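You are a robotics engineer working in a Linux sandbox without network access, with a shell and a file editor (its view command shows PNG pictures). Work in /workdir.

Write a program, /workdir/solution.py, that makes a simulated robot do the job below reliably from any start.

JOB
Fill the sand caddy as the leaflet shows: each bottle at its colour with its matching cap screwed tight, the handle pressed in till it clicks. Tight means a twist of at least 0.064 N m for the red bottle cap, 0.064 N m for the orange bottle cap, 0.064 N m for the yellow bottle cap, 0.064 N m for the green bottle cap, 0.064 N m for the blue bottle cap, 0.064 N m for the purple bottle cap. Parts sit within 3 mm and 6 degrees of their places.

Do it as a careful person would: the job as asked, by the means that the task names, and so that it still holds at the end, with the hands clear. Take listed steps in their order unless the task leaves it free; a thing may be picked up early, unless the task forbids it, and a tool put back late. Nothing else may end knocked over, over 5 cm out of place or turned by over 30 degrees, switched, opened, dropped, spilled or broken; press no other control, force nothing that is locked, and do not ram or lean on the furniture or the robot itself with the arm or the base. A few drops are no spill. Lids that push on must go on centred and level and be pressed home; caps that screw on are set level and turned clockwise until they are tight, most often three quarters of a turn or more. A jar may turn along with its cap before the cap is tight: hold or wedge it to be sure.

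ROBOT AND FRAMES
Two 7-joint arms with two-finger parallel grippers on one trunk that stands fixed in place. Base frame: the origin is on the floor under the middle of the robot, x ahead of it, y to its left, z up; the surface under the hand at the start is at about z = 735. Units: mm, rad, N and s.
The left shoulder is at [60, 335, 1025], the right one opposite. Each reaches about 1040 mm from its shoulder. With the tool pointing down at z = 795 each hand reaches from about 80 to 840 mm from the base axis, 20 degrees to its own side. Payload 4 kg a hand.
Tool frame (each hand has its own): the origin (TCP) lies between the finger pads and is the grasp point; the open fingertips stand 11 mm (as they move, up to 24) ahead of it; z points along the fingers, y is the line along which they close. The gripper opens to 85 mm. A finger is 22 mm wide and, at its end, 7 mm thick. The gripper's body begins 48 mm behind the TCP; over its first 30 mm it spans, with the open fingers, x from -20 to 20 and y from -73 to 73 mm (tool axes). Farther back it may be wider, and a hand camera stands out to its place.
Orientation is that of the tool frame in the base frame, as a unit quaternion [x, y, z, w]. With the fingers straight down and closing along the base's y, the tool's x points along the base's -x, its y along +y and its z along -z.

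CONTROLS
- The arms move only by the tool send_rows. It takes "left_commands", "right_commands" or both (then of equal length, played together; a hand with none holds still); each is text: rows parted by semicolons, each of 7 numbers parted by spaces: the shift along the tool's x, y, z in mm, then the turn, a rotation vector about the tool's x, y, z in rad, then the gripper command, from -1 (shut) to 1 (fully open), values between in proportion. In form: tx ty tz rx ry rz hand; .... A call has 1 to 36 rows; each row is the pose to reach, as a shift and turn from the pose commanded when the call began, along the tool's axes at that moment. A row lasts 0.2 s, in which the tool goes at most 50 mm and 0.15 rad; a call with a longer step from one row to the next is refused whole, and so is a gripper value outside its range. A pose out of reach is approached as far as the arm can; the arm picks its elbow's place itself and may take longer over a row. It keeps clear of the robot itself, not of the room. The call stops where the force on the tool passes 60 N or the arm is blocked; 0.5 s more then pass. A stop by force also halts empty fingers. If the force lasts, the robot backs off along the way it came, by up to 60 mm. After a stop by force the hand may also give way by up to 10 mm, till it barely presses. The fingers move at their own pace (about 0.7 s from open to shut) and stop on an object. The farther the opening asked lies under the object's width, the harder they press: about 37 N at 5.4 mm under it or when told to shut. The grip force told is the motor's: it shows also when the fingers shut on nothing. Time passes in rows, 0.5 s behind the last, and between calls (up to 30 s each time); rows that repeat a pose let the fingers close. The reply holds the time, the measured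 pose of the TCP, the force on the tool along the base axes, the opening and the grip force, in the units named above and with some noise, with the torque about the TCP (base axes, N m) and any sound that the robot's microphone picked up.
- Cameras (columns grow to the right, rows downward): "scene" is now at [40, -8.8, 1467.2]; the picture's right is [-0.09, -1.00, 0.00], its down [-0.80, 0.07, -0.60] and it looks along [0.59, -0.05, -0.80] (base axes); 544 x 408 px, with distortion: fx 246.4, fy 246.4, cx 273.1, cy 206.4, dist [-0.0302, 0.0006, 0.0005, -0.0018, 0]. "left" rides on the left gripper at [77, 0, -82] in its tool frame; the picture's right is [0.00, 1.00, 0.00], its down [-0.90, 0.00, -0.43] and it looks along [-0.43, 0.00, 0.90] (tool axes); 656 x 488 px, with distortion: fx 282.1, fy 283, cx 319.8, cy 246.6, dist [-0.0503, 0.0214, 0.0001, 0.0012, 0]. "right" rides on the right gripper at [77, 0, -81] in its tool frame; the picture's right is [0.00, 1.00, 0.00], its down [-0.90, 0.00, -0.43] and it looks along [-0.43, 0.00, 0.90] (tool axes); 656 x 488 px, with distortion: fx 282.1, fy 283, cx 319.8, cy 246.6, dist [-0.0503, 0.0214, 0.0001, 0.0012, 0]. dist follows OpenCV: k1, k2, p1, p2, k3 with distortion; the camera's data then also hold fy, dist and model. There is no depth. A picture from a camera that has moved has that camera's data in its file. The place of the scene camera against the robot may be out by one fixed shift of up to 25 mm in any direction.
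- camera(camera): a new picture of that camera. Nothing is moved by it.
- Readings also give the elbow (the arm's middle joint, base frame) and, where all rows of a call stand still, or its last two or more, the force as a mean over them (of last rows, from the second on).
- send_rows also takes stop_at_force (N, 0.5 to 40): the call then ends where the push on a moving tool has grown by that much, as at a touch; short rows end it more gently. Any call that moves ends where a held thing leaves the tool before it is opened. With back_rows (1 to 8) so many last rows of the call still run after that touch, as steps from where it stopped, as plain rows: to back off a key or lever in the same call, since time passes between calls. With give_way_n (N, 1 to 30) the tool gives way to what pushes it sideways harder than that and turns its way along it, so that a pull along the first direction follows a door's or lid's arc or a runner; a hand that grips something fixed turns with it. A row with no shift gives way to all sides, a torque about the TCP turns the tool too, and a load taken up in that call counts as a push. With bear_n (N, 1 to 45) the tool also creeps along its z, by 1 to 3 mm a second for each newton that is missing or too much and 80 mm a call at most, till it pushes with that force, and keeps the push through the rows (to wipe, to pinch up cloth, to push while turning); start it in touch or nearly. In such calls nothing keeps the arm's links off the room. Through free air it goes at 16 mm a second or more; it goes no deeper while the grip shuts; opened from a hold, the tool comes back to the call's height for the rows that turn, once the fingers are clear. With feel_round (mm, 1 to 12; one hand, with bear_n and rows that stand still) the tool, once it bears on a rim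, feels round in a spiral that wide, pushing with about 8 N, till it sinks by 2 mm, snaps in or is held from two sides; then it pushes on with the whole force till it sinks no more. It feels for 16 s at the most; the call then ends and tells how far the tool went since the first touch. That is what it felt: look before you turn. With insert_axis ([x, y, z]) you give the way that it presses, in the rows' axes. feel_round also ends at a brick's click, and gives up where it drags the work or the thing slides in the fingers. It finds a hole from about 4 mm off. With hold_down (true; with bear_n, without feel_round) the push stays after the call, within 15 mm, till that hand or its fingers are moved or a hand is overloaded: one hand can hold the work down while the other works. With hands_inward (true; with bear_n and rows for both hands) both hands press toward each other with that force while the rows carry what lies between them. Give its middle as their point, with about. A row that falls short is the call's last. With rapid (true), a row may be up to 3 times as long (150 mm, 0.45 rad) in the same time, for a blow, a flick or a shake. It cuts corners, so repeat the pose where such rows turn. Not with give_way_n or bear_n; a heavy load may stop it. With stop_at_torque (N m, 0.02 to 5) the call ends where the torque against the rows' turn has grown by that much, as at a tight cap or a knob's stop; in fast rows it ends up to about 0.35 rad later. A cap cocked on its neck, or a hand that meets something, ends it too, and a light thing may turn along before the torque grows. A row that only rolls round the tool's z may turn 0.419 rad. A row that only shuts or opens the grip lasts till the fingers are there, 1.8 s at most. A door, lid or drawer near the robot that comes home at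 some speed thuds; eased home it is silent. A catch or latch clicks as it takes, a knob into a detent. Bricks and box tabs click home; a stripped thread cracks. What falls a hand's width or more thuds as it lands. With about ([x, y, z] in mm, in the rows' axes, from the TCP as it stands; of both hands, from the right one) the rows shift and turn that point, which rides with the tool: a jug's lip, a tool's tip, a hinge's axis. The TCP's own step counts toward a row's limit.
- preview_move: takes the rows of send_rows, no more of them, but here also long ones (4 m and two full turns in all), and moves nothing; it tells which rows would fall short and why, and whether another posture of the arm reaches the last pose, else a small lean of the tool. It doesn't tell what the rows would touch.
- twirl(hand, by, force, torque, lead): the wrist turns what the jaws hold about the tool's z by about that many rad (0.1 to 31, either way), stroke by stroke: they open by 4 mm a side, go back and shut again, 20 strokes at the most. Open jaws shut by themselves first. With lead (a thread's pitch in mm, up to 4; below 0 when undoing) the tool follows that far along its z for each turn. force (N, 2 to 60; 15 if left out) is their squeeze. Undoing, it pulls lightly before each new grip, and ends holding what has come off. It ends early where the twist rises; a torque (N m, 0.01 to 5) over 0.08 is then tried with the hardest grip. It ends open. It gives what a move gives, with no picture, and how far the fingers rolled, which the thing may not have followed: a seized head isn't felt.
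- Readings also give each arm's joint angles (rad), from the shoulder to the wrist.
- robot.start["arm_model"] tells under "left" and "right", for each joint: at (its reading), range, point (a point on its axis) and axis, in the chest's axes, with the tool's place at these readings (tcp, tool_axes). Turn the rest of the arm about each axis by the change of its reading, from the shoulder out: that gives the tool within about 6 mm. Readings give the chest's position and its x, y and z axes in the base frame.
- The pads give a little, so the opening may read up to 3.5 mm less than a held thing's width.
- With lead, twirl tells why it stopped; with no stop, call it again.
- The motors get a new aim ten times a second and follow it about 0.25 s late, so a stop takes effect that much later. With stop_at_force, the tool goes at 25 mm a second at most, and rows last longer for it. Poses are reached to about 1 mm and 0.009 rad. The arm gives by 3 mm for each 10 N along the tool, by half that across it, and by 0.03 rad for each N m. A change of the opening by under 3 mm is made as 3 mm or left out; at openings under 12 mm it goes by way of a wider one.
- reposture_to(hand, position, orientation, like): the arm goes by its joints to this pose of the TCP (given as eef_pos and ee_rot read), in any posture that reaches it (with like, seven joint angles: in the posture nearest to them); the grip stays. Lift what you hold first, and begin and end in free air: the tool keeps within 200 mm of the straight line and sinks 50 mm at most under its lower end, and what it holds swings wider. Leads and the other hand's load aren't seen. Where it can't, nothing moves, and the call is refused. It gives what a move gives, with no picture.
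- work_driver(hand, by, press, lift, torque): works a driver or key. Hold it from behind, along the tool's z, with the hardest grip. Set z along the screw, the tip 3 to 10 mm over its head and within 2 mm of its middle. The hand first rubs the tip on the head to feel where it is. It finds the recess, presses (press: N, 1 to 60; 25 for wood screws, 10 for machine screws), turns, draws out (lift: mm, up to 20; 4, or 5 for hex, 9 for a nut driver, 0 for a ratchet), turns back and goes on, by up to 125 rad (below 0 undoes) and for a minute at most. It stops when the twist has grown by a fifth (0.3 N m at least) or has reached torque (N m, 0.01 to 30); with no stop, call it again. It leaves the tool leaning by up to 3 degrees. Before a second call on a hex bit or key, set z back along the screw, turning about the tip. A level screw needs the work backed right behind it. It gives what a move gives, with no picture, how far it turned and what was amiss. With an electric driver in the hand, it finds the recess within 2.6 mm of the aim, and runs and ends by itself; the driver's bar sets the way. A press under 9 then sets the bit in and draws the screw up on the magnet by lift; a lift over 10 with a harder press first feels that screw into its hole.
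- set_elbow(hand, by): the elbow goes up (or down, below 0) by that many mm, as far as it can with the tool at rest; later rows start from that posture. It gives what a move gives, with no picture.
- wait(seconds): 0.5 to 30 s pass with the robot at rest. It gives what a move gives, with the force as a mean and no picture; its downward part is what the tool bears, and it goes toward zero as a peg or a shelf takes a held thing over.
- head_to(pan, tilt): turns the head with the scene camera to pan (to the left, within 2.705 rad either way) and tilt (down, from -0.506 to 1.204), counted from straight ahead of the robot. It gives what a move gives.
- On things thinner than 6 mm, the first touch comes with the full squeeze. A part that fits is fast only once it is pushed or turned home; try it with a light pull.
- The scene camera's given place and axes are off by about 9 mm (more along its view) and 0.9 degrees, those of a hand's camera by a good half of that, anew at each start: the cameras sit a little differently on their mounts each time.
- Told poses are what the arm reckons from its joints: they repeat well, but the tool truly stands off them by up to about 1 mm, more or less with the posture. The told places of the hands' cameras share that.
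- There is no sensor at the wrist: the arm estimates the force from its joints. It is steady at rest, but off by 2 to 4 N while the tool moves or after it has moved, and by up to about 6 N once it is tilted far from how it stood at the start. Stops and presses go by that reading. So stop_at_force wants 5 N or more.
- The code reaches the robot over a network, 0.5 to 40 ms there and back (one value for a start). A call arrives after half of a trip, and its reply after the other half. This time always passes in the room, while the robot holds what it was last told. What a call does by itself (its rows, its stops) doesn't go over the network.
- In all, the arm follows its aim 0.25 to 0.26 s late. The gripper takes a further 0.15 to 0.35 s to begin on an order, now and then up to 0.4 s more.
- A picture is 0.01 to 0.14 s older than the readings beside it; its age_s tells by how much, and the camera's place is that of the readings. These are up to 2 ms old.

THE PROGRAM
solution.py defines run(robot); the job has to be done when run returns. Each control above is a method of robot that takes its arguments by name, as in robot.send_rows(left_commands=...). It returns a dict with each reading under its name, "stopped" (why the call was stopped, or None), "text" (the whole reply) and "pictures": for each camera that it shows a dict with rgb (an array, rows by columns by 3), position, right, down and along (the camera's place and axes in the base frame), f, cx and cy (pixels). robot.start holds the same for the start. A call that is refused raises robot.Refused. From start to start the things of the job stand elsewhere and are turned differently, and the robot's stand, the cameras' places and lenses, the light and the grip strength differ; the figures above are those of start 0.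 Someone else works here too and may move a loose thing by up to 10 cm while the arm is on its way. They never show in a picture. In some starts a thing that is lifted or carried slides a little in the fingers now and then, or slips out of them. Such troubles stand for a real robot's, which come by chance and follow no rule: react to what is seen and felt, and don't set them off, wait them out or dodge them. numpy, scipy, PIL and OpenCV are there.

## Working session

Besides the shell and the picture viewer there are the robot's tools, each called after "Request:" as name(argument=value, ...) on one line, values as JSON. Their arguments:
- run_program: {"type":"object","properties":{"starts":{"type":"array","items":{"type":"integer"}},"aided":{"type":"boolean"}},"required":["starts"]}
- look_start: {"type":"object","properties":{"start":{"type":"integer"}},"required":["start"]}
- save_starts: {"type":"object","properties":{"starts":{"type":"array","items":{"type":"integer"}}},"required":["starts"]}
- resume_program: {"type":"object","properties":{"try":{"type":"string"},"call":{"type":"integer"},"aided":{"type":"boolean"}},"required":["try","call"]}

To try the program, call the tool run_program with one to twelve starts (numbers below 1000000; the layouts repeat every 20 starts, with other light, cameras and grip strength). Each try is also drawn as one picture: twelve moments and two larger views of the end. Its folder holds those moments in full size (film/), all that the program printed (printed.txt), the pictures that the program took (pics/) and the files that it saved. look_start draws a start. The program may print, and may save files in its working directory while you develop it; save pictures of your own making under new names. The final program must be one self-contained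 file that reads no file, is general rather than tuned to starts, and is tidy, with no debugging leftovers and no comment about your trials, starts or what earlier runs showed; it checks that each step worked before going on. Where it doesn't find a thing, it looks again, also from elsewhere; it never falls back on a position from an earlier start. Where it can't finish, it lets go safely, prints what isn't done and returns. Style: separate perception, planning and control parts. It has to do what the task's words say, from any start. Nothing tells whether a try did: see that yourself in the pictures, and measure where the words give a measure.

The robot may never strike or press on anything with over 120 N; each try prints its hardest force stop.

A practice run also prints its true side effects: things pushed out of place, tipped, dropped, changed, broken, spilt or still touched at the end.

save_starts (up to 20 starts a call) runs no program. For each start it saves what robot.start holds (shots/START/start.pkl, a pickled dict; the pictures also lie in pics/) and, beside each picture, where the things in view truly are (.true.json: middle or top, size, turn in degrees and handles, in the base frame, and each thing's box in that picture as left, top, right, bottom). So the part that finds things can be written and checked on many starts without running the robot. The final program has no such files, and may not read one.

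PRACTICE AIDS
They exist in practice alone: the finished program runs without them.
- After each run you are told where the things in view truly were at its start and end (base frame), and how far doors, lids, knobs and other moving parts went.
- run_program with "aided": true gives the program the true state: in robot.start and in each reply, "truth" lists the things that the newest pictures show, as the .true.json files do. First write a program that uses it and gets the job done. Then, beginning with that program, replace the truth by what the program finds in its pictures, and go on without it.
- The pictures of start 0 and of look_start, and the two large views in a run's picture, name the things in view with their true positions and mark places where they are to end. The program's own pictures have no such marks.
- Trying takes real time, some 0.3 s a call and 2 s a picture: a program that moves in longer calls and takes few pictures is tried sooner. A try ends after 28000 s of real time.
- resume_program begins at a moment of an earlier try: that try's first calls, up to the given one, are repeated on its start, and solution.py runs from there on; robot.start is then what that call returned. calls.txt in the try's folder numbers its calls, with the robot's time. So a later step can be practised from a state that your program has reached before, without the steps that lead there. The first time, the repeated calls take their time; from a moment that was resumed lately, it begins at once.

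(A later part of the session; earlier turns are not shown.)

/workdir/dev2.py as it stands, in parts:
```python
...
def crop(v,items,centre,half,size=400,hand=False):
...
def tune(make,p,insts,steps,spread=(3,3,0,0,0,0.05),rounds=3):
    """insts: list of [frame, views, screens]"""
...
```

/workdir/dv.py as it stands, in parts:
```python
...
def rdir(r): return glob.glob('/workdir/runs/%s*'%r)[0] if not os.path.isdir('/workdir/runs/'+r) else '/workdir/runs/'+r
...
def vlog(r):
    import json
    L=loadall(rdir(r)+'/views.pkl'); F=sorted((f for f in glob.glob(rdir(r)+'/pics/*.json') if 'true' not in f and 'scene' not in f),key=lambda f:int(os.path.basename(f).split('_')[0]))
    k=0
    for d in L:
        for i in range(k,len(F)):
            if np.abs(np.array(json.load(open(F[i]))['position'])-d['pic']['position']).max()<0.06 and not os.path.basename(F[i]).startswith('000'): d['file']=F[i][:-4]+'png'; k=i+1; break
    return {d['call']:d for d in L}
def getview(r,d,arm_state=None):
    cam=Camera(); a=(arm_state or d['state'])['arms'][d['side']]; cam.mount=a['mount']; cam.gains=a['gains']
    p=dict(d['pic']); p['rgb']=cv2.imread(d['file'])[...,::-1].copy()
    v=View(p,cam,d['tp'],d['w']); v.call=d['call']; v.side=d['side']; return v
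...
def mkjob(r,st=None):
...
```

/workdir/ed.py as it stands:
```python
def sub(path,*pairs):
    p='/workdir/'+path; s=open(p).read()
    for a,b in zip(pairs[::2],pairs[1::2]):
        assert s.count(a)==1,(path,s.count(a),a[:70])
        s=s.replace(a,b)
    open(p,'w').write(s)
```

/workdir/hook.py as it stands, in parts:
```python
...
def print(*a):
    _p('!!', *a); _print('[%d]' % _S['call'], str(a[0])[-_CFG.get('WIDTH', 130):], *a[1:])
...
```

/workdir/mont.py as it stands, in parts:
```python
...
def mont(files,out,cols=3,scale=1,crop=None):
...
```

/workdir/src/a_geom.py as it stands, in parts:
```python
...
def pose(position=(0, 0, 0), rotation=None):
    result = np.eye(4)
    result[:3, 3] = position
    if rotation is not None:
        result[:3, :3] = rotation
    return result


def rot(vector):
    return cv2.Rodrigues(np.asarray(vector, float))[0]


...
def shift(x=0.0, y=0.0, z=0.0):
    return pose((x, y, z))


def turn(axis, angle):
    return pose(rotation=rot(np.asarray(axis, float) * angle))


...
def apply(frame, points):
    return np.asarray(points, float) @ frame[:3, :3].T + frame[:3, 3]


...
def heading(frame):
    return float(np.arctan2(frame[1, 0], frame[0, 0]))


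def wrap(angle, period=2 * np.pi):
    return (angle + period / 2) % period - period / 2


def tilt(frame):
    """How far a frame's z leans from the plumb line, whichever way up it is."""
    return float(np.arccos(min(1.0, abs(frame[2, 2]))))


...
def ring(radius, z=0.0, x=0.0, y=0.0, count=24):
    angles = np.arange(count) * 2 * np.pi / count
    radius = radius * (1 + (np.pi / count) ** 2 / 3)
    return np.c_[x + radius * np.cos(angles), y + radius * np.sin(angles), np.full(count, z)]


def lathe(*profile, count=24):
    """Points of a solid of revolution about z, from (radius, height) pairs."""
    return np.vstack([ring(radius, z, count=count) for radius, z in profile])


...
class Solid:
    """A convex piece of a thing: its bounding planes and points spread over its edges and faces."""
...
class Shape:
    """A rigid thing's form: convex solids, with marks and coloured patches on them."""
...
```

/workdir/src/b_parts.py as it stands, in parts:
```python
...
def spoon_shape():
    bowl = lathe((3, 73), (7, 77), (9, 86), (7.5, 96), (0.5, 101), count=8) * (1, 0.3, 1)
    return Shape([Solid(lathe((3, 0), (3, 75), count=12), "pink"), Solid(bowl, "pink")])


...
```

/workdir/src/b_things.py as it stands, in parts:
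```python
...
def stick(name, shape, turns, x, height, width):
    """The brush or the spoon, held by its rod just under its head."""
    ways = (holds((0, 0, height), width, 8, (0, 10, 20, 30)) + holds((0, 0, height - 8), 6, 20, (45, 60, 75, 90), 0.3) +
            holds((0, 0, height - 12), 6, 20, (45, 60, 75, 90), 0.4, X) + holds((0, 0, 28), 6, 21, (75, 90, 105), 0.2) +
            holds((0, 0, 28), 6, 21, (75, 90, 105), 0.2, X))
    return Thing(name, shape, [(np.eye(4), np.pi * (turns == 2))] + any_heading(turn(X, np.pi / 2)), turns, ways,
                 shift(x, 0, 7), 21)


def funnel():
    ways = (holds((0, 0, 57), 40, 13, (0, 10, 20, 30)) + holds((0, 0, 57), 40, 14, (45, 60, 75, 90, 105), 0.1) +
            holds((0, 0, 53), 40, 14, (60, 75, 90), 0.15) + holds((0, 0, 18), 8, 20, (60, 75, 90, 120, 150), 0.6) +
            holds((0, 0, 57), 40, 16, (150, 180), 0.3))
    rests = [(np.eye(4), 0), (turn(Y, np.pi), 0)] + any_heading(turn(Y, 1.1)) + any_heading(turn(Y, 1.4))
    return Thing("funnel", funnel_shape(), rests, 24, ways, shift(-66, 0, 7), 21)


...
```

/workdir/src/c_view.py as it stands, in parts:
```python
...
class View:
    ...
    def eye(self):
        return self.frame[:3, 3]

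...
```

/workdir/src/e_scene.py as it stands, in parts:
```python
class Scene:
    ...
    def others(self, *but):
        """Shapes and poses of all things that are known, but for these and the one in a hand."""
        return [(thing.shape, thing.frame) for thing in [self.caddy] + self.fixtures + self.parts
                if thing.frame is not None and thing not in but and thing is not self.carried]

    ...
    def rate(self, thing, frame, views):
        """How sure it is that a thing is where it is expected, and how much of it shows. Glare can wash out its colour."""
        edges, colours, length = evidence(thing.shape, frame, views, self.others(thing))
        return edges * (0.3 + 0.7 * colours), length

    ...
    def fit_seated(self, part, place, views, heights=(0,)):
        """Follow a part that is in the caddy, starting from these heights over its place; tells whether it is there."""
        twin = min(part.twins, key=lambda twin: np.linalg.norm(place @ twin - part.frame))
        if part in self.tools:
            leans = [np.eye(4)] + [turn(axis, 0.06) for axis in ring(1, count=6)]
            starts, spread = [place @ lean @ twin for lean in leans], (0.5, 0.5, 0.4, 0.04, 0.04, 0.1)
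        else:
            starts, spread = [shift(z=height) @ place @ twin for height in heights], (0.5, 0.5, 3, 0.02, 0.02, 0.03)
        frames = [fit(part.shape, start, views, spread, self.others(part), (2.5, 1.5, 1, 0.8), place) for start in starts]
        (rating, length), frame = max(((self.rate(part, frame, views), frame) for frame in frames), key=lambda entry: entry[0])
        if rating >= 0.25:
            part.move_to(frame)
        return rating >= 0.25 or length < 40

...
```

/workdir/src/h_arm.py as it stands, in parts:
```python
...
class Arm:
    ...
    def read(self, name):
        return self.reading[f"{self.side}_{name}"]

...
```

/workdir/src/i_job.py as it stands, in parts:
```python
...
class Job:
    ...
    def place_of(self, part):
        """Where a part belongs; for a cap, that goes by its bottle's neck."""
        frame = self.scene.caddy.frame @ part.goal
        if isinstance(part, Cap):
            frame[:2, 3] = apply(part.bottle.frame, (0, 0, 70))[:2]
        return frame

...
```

```bash
cd /workdir && for r in runs/014_start* runs/015* runs/016_start*; do echo $r; awk '/install spoon/{f=1} /install funnel/{f=0} f' $r/log.txt | grep -E "track -> spoon|grip ->|inspect ->|set_straight|picking" | cut -c14-170 | head -7; grep -E "^      caddy" $r/log.txt | tail -1; done 2>&1 | head -120
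```

```text
runs/014_start40
   picking -> (<right [ 669.7 -249.4  829.7] lean1 o24 c0.1> <hold [ 0.  0. 84.] lean0 w6>)
   track -> spoon True [ 669.8 -248.4  796.2] up1.00 h89 err[-0.2  1.6 -0.8] tilt0.0
    grip -> width 6.5 force 32.7
   picking -> (<right [579.7 -11.5 825. ] lean4 o24 c0.1> <hold [ 0.  0. 84.] lean0 w6>)
   track -> spoon True [580.3 -10.9 791.6] up1.00 h-5 err[-0.7 -0.9 -0.4] tilt4.0
    grip -> width 6.5 force 33.3
  inspect -> spoon -0.95 [583.8  -9.  791.5] up1.00 h177 err[-0.2 -1.   0.5] tilt0.0
      caddy          [532.   -5.6 749. ] up1.00 h-3 err[ 0.  -0.6  0. ] tilt0.0
runs/014_start41
      caddy          [714.8 -47.8 749. ] up1.00 h81 err[-0.2  0.2  0. ] tilt0.0
runs/014_start42
   picking -> (<right [ 670.8 -250.6  830.5] lean0 o24 c0.1> <hold [ 0.  0. 84.] lean0 w6>)
   track -> spoon True [ 670.4 -249.3  797. ] up1.00 h89 err[ 0.4  0.7 -0. ] tilt0.0
    grip -> width 6.3 force 36.6
  inspect -> spoon -0.94 [540.8 -58.3 791.6] up1.00 h-85 err[-0.2  0.7  0.6] tilt0.0
      caddy          [595.7 -27.5 749. ] up1.00 h-82 err[ 0.7 -0.5  0. ] tilt0.0
runs/014_start43
      caddy          [ 645.9 -117.4  749. ] up1.00 h89 err[-0.1 -0.4  0. ] tilt0.0
runs/014_start45
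      caddy          [598.7  31.3 749. ] up1.00 h-99 err[-1.3  0.3  0. ] tilt0.0
runs/014_start49
      caddy          [610.7  39.5 749. ] up1.00 h-159 err[-0.3  1.5  0. ] tilt0.0
runs/014_start54
      caddy          [ 576.4 -137.8  749. ] up1.00 h-94 err[0.4 0.2 0. ] tilt0.0
runs/014_start57
   picking -> (<right [ 719.2 -199.3  830.8] lean0 o24 c0.1> <hold [ 0.  0. 84.] lean0 w6>)
   track -> spoon True [ 719.5 -198.8  797.3] up1.00 h90 err[-0.5  1.2  0.3] tilt0.0
    grip -> width 6.4 force 39.5
  inspect -> spoon -0.57 [515.9 -32.6 791.9] up1.00 h-91 err[-1.1 -0.6  0.9] tilt0.0
      caddy          [638.4  17.6 749. ] up1.00 h-89 err[-1.6  0.6  0. ] tilt0.0
runs/014_start59
      caddy          [533.6 -27.8 749. ] up1.00 h-105 err[-0.4  0.2  0. ] tilt0.0
runs/015_start42
runs/016_start64
   picking -> (<right [ 670.3 -250.3  831.4] lean0 o24 c0.1> <hold [ 0.  0. 84.] lean0 w6>)
   track -> spoon True [ 670.4 -250.8  797.9] t0.2 h90 err[0.4 0.2 0.9] t0 h-90
    grip -> width 6.5 force 29.5
  inspect -> spoon -0.00 [529.8 -64.2 792.5] t0.6 h-112 err[-0.2 -0.2  1.5] t0 h-102
  set_straight spoon
   inspect -> spoon -0.00 [529.7 -64.2 792.5] t0.6 h-113 err[-0.3 -0.2  1.5] t0 h-102
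      caddy          [553.4 -16.9 749. ] t0.0 h-117 err[ 0.4  1.1 -0. ] t0 h-117
runs/016_start66
runs/016_start67
   picking -> (<right [ 670.2 -149.   831.2] lean0 o24 c0.1> <hold [ 0.  0. 84.] lean0 w6>)
   track -> spoon True [ 670.4 -146.7  797.7] t0.3 h89 err[0.4 3.3 0.7] t0 h-90
    grip -> width 6.5 force 37.0
  inspect -> spoon -0.01 [462.2  17.1 792.5] t0.9 h-106 err[1.2 0.1 1.5] t0 h-105
  set_straight spoon
      caddy          [476.2  66.8 749. ] t0.0 h-106 err[-0.8  0.8 -0. ] t0 h-106
runs/016_start68
   picking -> (<right [ 669.9 -249.4  828. ] lean0 o24 c0.1> <hold [ 0.  0. 84.] lean0 w6>)
   track -> spoon True [ 670.2 -250.2  794.5] t0.4 h88 err[ 0.2 -0.2 -2.5] t0 h-90
    grip -> width 6.3 force 28.8
  inspect -> spoon -0.01 [576.4 -17.2 792.5] t0.7 h176 err[ 0.4 -0.2  1.5] t0 h178
  set_straight spoon
      caddy          [524.4 -13.2 749. ] t0.0 h-4 err[ 0.4 -0.2  0. ] t0 h-4
runs/016_start70
runs/016_start71
   picking -> (<right [ 756.4 -349.8  822.3] lean45 o24 c1.3> <hold [  0.  -14.1  78.1] lean45 w6>)
   track -> spoon True [ 771.6 -349.8  794.5] t0.3 h89 err[ 1.6  0.2 -2.5] t0 h-90
    grip -> width 6.5 force 33.0
   picking -> None
   picking -> None
   picking -> None
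   picking -> None
      caddy          [505.1 -68.1 749. ] t0.0 h-123 err[ 0.1 -0.1  0. ] t0 h-122
runs/016_start72
runs/016_start73
   picking -> (<right [ 670.1 -250.5  828. ] lean0 o24 c0.1> <hold [ 0.  0. 84.] lean0 w6>)
   track -> spoon True [ 669.5 -251.1  794.5] t0.4 h88 err[-0.5 -1.1 -2.5] t0 h-90
    grip -> width 6.5 force 27.9
  inspect -> spoon -0.01 [602.4   5.1 792.5] t0.7 h-167 err[ 0.4 -0.9  1.5] t0 h-166
  set_straight spoon
      caddy          [551.7  -5.4 749. ] t0.0 h13 err[ 0.7 -0.4  0. ] t0 h13
runs/016_start75
   picking -> (<right [ 670.  -298.5  828. ] lean1 o24 c0.1> <hold [ 0.  0. 84.] lean0 w6>)
   track -> spoon True [ 669.2 -299.3  794.5] t0.5 h90 err[-0.8  0.7 -2.5] t0 h-90
    grip -> width 6.5 force 32.6
  inspect -> spoon -0.01 [548.2 -40.8 792.5] t0.9 h-153 err[0.2 1.2 1.5] t0 h-152
  set_straight spoon
      caddy          [502.1 -67.4 749. ] t0.0 h29 err[-0.9  0.6 -0. ] t0 h29
runs/016_start76
   picking -> (<right [ 670.9 -249.6  828. ] lean0 o24 c0.1> <hold [ 0.  0. 84.] lean0 w6>)
   track -> spoon True [ 669.9 -248.2  794.5] t0.4 h90 err[-0.1  1.8 -2.5] t0 h-90
    grip -> width 6.5 force 29.4
  inspect -> spoon -0.00 [529.7  43.  792.5] t0.4 h-86 err[-0.3  1.   1.5] t0 h-86
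  set_straight spoon
      caddy          [534.5 -10.1 749. ] t0.0 h94 err[ 0.5 -1.1  0. ] t0 h94
runs/016_start78
   picking -> (<right [ 756.6 -300.5  826. ] lean44 o24 c1.3> <hold [  0.  -14.1  78.1] lean45 w6>)
   track -> spoon True [ 770.2 -300.2  798.1] t0.6 h89 err[ 0.2 -0.2  1.1] t0 h-90
    grip -> width 6.5 force 31.4
   picking -> None
   picking -> None
   picking -> None
   picking -> None
      caddy          [533.1 -19.1 749. ] t0.0 h150 err[ 0.1 -0.1  0. ] t0 h150
```

```bash
cd /workdir && cat > q1.py <<'E'
exec(open('dv.py').read())
r='016_start64'
V=vlog(r)
ks=[k for k,d in V.items() if 'pink sand spoon' in d['truth']]
for k in (ks[0],ks[-1]):
    for n in ('pink sand spoon','teal sand brush','white sand funnel'): print(k,V[k]['truth'].get(n))
ims=[]
log=open(rdir(r)+'/log.txt').read().split('install spoon')[1].split('install funnel')[0]
print(log)
import re
cs=[int(x) for x in re.findall(r'\[ *(\d+) ',log)]
for k,d in V.items():
    if cs[0]<=k<=cs[-1] or 'review' in d['stack']:
        v=getview(r,d); T=d['truth']['pink sand spoon']
        c=np.array(T['centre'])+(0,0,30)
        ims.append(crop(v,[],c,28,400)); print(k,d['stack'],T['centre'],T['yaw'])
mont(ims,'v/a.png',4)
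E
OMP_NUM_THREADS=1 python q1.py
```

```text
4 {'name': 'pink sand spoon', 'centre': [670.0, -251.0, 797.0], 'size': [18.0, 6.0, 101.0], 'yaw': -90.0, 'tilt': 0, 'foot_top_z': [747.0, 848.0]}
4 {'name': 'teal sand brush', 'centre': [670.0, -291.0, 799.0], 'size': [11.0, 11.0, 104.0], 'yaw': -90.0, 'tilt': 0, 'foot_top_z': [747.0, 851.0]}
4 {'name': 'white sand funnel', 'centre': [670.0, -196.0, 779.0], 'size': [40.0, 40.0, 64.0], 'yaw': -90.0, 'tilt': 0, 'foot_top_z': [747.0, 811.0]}
591 {'name': 'pink sand spoon', 'centre': [530.0, -64.0, 791.0], 'size': [18.0, 6.0, 101.0], 'yaw': -103.0, 'tilt': 0, 'foot_top_z': [741.0, 842.0]}
591 {'name': 'teal sand brush', 'centre': [514.0, -94.0, 793.0], 'size': [11.0, 11.0, 104.0], 'yaw': -147.0, 'tilt': 0, 'foot_top_z': [741.0, 845.0]}
591 {'name': 'white sand funnel', 'centre': [583.0, 42.0, 773.0], 'size': [40.0, 40.0, 64.0], 'yaw': -102.0, 'tilt': 0, 'foot_top_z': [741.0, 805.0]}

[ 530 1116.0]  pick spoon
[ 530 1116.0]   picking -> (<right [ 670.3 -250.3  831.4] lean0 o24 c0.1> <hold [ 0.  0. 84.] lean0 w6>)
[ 533 1119.6]   track -> spoon True [ 670.4 -250.8  797.9] t0.2 h90 err[0.4 0.2 0.9] t0 h-90
[ 533 1119.6]    track -> funnel True [ 670.5 -195.9  779.4] t0.0 h-0 err[0.5 0.1 0.4] t0 h-90
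[ 533 1119.6]    track -> handle True [ 670.7 -342.   813.6] t0.0 h90
[ 533 1119.6]   close_on right spoon <hold [ 0.  0. 84.] lean0 w6> [ 670.5 -250.8  831.4]
[ 535 1123.2]    feel -> short 0.7 f [-1.6 -0.8 -0.3]
[ 536 1124.3]    grip -> width 6.5 force 29.5
[ 537 1125.6]  set_in right <right [528.9 -64.1 826. ] lean0 o24 c0.1>
[ 540 1128.6]    in_hand -> spoon rating 0.50 moved [-0.6 -0.1 -0. ] turned [-0.1 -0.3 -0. ]
[ 540 1128.6]   line_up -> spoon home [529.7 -63.9 826. ] caddy [552.6 -17.7 749. ] t0.0 h-117 err[ 0.6  0.3 -0. ] t0 h-117
[ 542 1130.1]    in_hand -> spoon rating 0.42 moved [-0.2 -0.3 -0. ] turned [-0.1  0.  -0. ]
[ 542 1130.1]   line_up -> spoon home [530.  -64.  825.9] caddy [552.6 -17.8 749. ] t0.0 h-117 err[ 0.6  0.2 -0. ] t0 h-117
[ 544 1134.6]   feel -> short 3.3 f [-2.4 -1.2  3.9]
[ 547 1137.9]  inspect -> spoon -0.00 [529.8 -64.2 792.5] t0.6 h-112 err[-0.2 -0.2  1.5] t0 h-102
[ 547 1137.9]  set_straight spoon
[ 548 1137.9]   inspect -> spoon -0.00 [529.7 -64.2 792.5] t0.6 h-113 err[-0.3 -0.2  1.5] t0 h-102
[ 548 1137.9] 
530 ['install', 'inspect'] [670.0, -251.0, 797.0] -90.0
533 ['install', 'pick'] [670.0, -251.0, 797.0] -90.0
540 ['install', 'set_in', 'line_up'] [529.0, -63.0, 911.0] -102.0
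542 ['install', 'set_in', 'line_up'] [530.0, -64.0, 820.0] -102.0
547 ['install', 'inspect'] [530.0, -64.0, 791.0] -102.0
548 ['install', 'set_straight', 'inspect'] [530.0, -64.0, 791.0] -102.0
588 ['review'] [530.0, -64.0, 791.0] -103.0
591 ['review'] [530.0, -64.0, 791.0] -103.0
```

View /workdir/v/a.png

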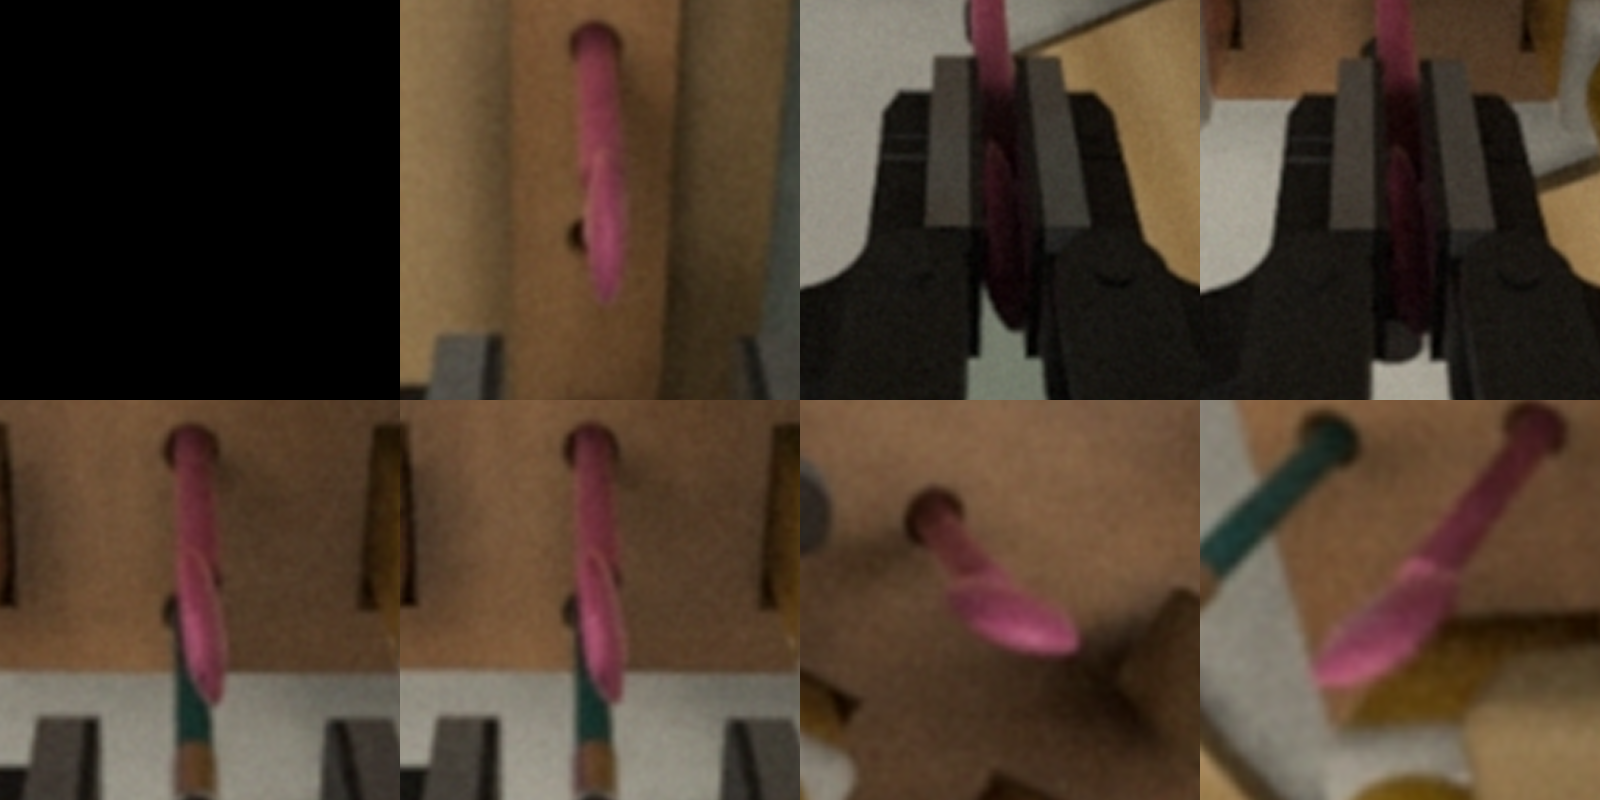

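```bash
cd /workdir && cat > q1.py <<'E'
exec(open('dv.py').read())
def make(a=9,b=2.6,c=14,top=101,rod=3,n=16):
    ang=np.linspace(-np.pi/2,np.pi/2,9)
    bowl=lathe(*[(max(a*np.cos(t),0.3),top-c+c*np.sin(t)) for t in ang],count=n)*(1,b/a,1)
    return Shape([Solid(lathe((rod,0),(rod,top-2*c+3),count=12),'pink'),Solid(bowl,'pink',spacing=2)])
insts=[]
for r in ['016_start%d'%s for s in (64,67,68,73,75,76)]:
    V=vlog(r)
    vs=[d for k,d in V.items() if ('review' in d['stack'] or ('inspect' in d['stack'] and d['state']['things']['spoon']['placed'] and not d['state']['things']['funnel']['placed'] and not d['state']['carried']))]
    T=vs[-1]['truth']['pink sand spoon']
    j=mkjob(r,vs[-1]['state']); F=j.by['spoon'].frame
    F=pose((*F[:2,3],741),rot(Z*np.radians(T['yaw'])))
    insts.append([F,[getview(r,d) for d in vs],j.scene.others(j.by['spoon'],j.by['handle'])])
    print(r,[d['call'] for d in vs],T['yaw'])
p=tune(make,dict(a=9,b=2.6,c=14,top=101,rod=3),insts,dict(a=0.3,b=0.2,c=0.7,top=0.5,rod=0.15),spread=(1,1,0.5,0.02,0.02,0.001))
pickle.dump([I[0] for I in insts],open('/tmp/sp.pkl','wb'))
sh=make(**p)
mont([crop(v,[(sh,I[0])],apply(I[0],(0,0,78)),28,320) for I in insts[:3] for v in I[1][:1]+I[1][-2:]],'v/a.png',5)
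E
OMP_NUM_THREADS=1 python q1.py
```

```text
016_start64 [547, 548, 588, 591] -103.0
016_start67 [408, 450, 453] -105.0
016_start68 [399, 467, 469] 178.0
016_start73 [349, 417, 419] -166.0
016_start75 [420, 460, 463] -152.0
016_start76 [388, 443, 445] -86.0
0.591 {'a': 8.4, 'b': 2.6, 'c': 14, 'top': 100.5, 'rod': 3}
0.603 {'a': 8.55, 'b': 2.6, 'c': 14, 'top': 100.75, 'rod': 3}
0.605 {'a': 8.55, 'b': 2.6, 'c': 13.77, 'top': 100.75, 'rod': 2.95}
```

View /workdir/v/a.png

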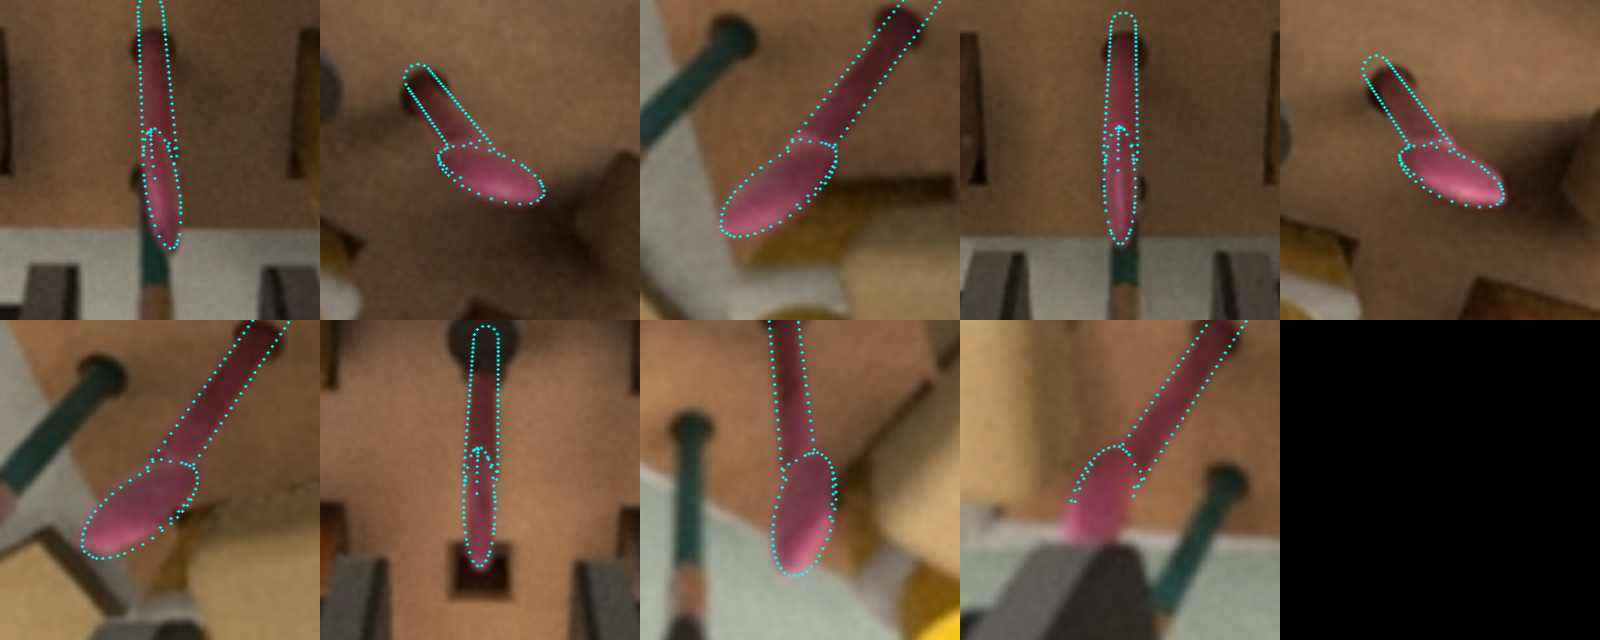

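```bash
cd /workdir && cp -r src bak/src_016 && python - <<'E'
from ed import sub
sub('src/b_parts.py','''    bowl = lathe((3, 73), (7, 77), (9, 86), (7.5, 96), (0.5, 101), count=8) * (1, 0.3, 1)
    return Shape([Solid(lathe((3, 0), (3, 75), count=12), "pink"), Solid(bowl, "pink")])''',
'''    bowl = lathe(*[(8.7 * np.cos(t), 87 + 14 * np.sin(t)) for t in np.linspace(-1.5, 1.5, 9)]) * (1, 0.3, 1)
    return Shape([Solid(lathe((3, 0), (3, 76), count=12), "pink"), Solid(bowl, "pink", 2, np.pi)])''')
sub('src/b_things.py','shift(x, 0, 7), 21)','shift(x, 0, 6), 22)','shift(-66, 0, 7), 21)','shift(-66, 0, 6), 22)')
sub('src/e_scene.py','''            leans = [np.eye(4)] + [turn(axis, 0.06) for axis in ring(1, count=6)]
            starts, spread = [place @ lean @ twin for lean in leans], (0.5, 0.5, 0.4, 0.04, 0.04, 0.1)''',
'''            leans = [np.eye(4)] + [turn(axis, 0.06) for axis in ring(1, count=6)]
            rolls = [turn(Z, angle) for angle in ((0, 0.25, -0.25, 0.6, -0.6, 1.2, -1.2) if len(part.twins) == 2 else (0,))]
            starts = [place @ lean @ twin @ roll for lean in leans for roll in rolls]
            spread = (0.5, 0.5, 0.4, 0.04, 0.04, 0.3)''')
E
cat > q1.py <<'E'
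exec(open('dv.py').read())
for r in ['016_start%d'%s for s in (64,67,68,73,75,76)]+['014_start40','014_start42','014_start57']:
    V=vlog(r)
    vs=[d for k,d in V.items() if ('review' in d['stack'] or ('inspect' in d['stack'] and d['state']['things']['spoon']['placed'] and not d['state']['things']['funnel']['placed'] and not d['state']['carried']))]
    for grp in ([vs[:1]] + ([vs[-2:]] if len(vs)>2 else [])):
        T=grp[-1]['truth']['pink sand spoon']
        j=mkjob(r,grp[-1]['state']); s=j.by['spoon']; t0=time.time()
        views=[getview(r,d) for d in grp]
        ok=j.scene.fit_seated(s,j.place_of(s),views)
        print(r,len(grp),ok,'yaw err %.1f'%np.degrees(wrap(heading(s.frame)-np.radians(T['yaw']),np.pi)),'tilt %.1f true %s'%(np.degrees(tilt(s.frame)),T['tilt']),apply(s.frame,s.shape.centre)-T['centre'],'rating %.2f'%j.scene.rate(s,s.frame,views)[0],'%.1fs'%(time.time()-t0))
E
OMP_NUM_THREADS=1 python q1.py
```

```text
016_start64 1 True yaw err -3.0 tilt 0.4 true 0 [-0.33 -0.3   0.48] rating 0.53 1.2s
016_start64 2 True yaw err -1.6 tilt 0.5 true 0 [0.16 0.23 0.45] rating 0.51 2.5s
016_start67 1 True yaw err 5.8 tilt 0.6 true 0 [1.12 0.07 0.48] rating 0.56 1.2s
016_start67 2 True yaw err -3.1 tilt 0.8 true 0 [ 0.48 -0.14  0.47] rating 0.58 1.7s
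016_start68 1 True yaw err -9.1 tilt 3.4 true 0 [ 2.4  -0.44  0.39] rating 0.53 0.8s
016_start68 2 True yaw err 2.6 tilt 1.0 true 0 [ 0.68 -0.33  0.48] rating 0.46 1.7s
016_start73 1 True yaw err -1.8 tilt 0.3 true 0 [-0.13 -0.95  0.48] rating 0.59 0.7s
016_start73 2 True yaw err 4.8 tilt 0.3 true 0 [0.37 0.05 0.48] rating 0.52 2.3s
016_start75 1 True yaw err -2.4 tilt 0.4 true 0 [-1.    0.52  0.47] rating 0.57 0.8s
016_start75 2 True yaw err -3.6 tilt 0.8 true 0 [-1.    0.22  0.48] rating 0.52 1.7s
016_start76 1 True yaw err 7.5 tilt 0.5 true 0 [-0.21  0.98  0.47] rating 0.63 0.9s
016_start76 2 True yaw err -3.9 tilt 0.4 true 0 [ 0.5  -0.66  0.48] rating 0.53 1.7s
014_start40 1 True yaw err -7.4 tilt 1.7 true 4 [ 1.9  -1.21 -0.54] rating 0.57 1.2s
014_start42 1 True yaw err -0.9 tilt 0.3 true 0 [-0.14  0.45  0.48] rating 0.59 1.2s
014_start57 1 True yaw err -2.2 tilt 0.2 true 0 [-1.18 -0.7   0.49] rating 0.61 1.2s
```

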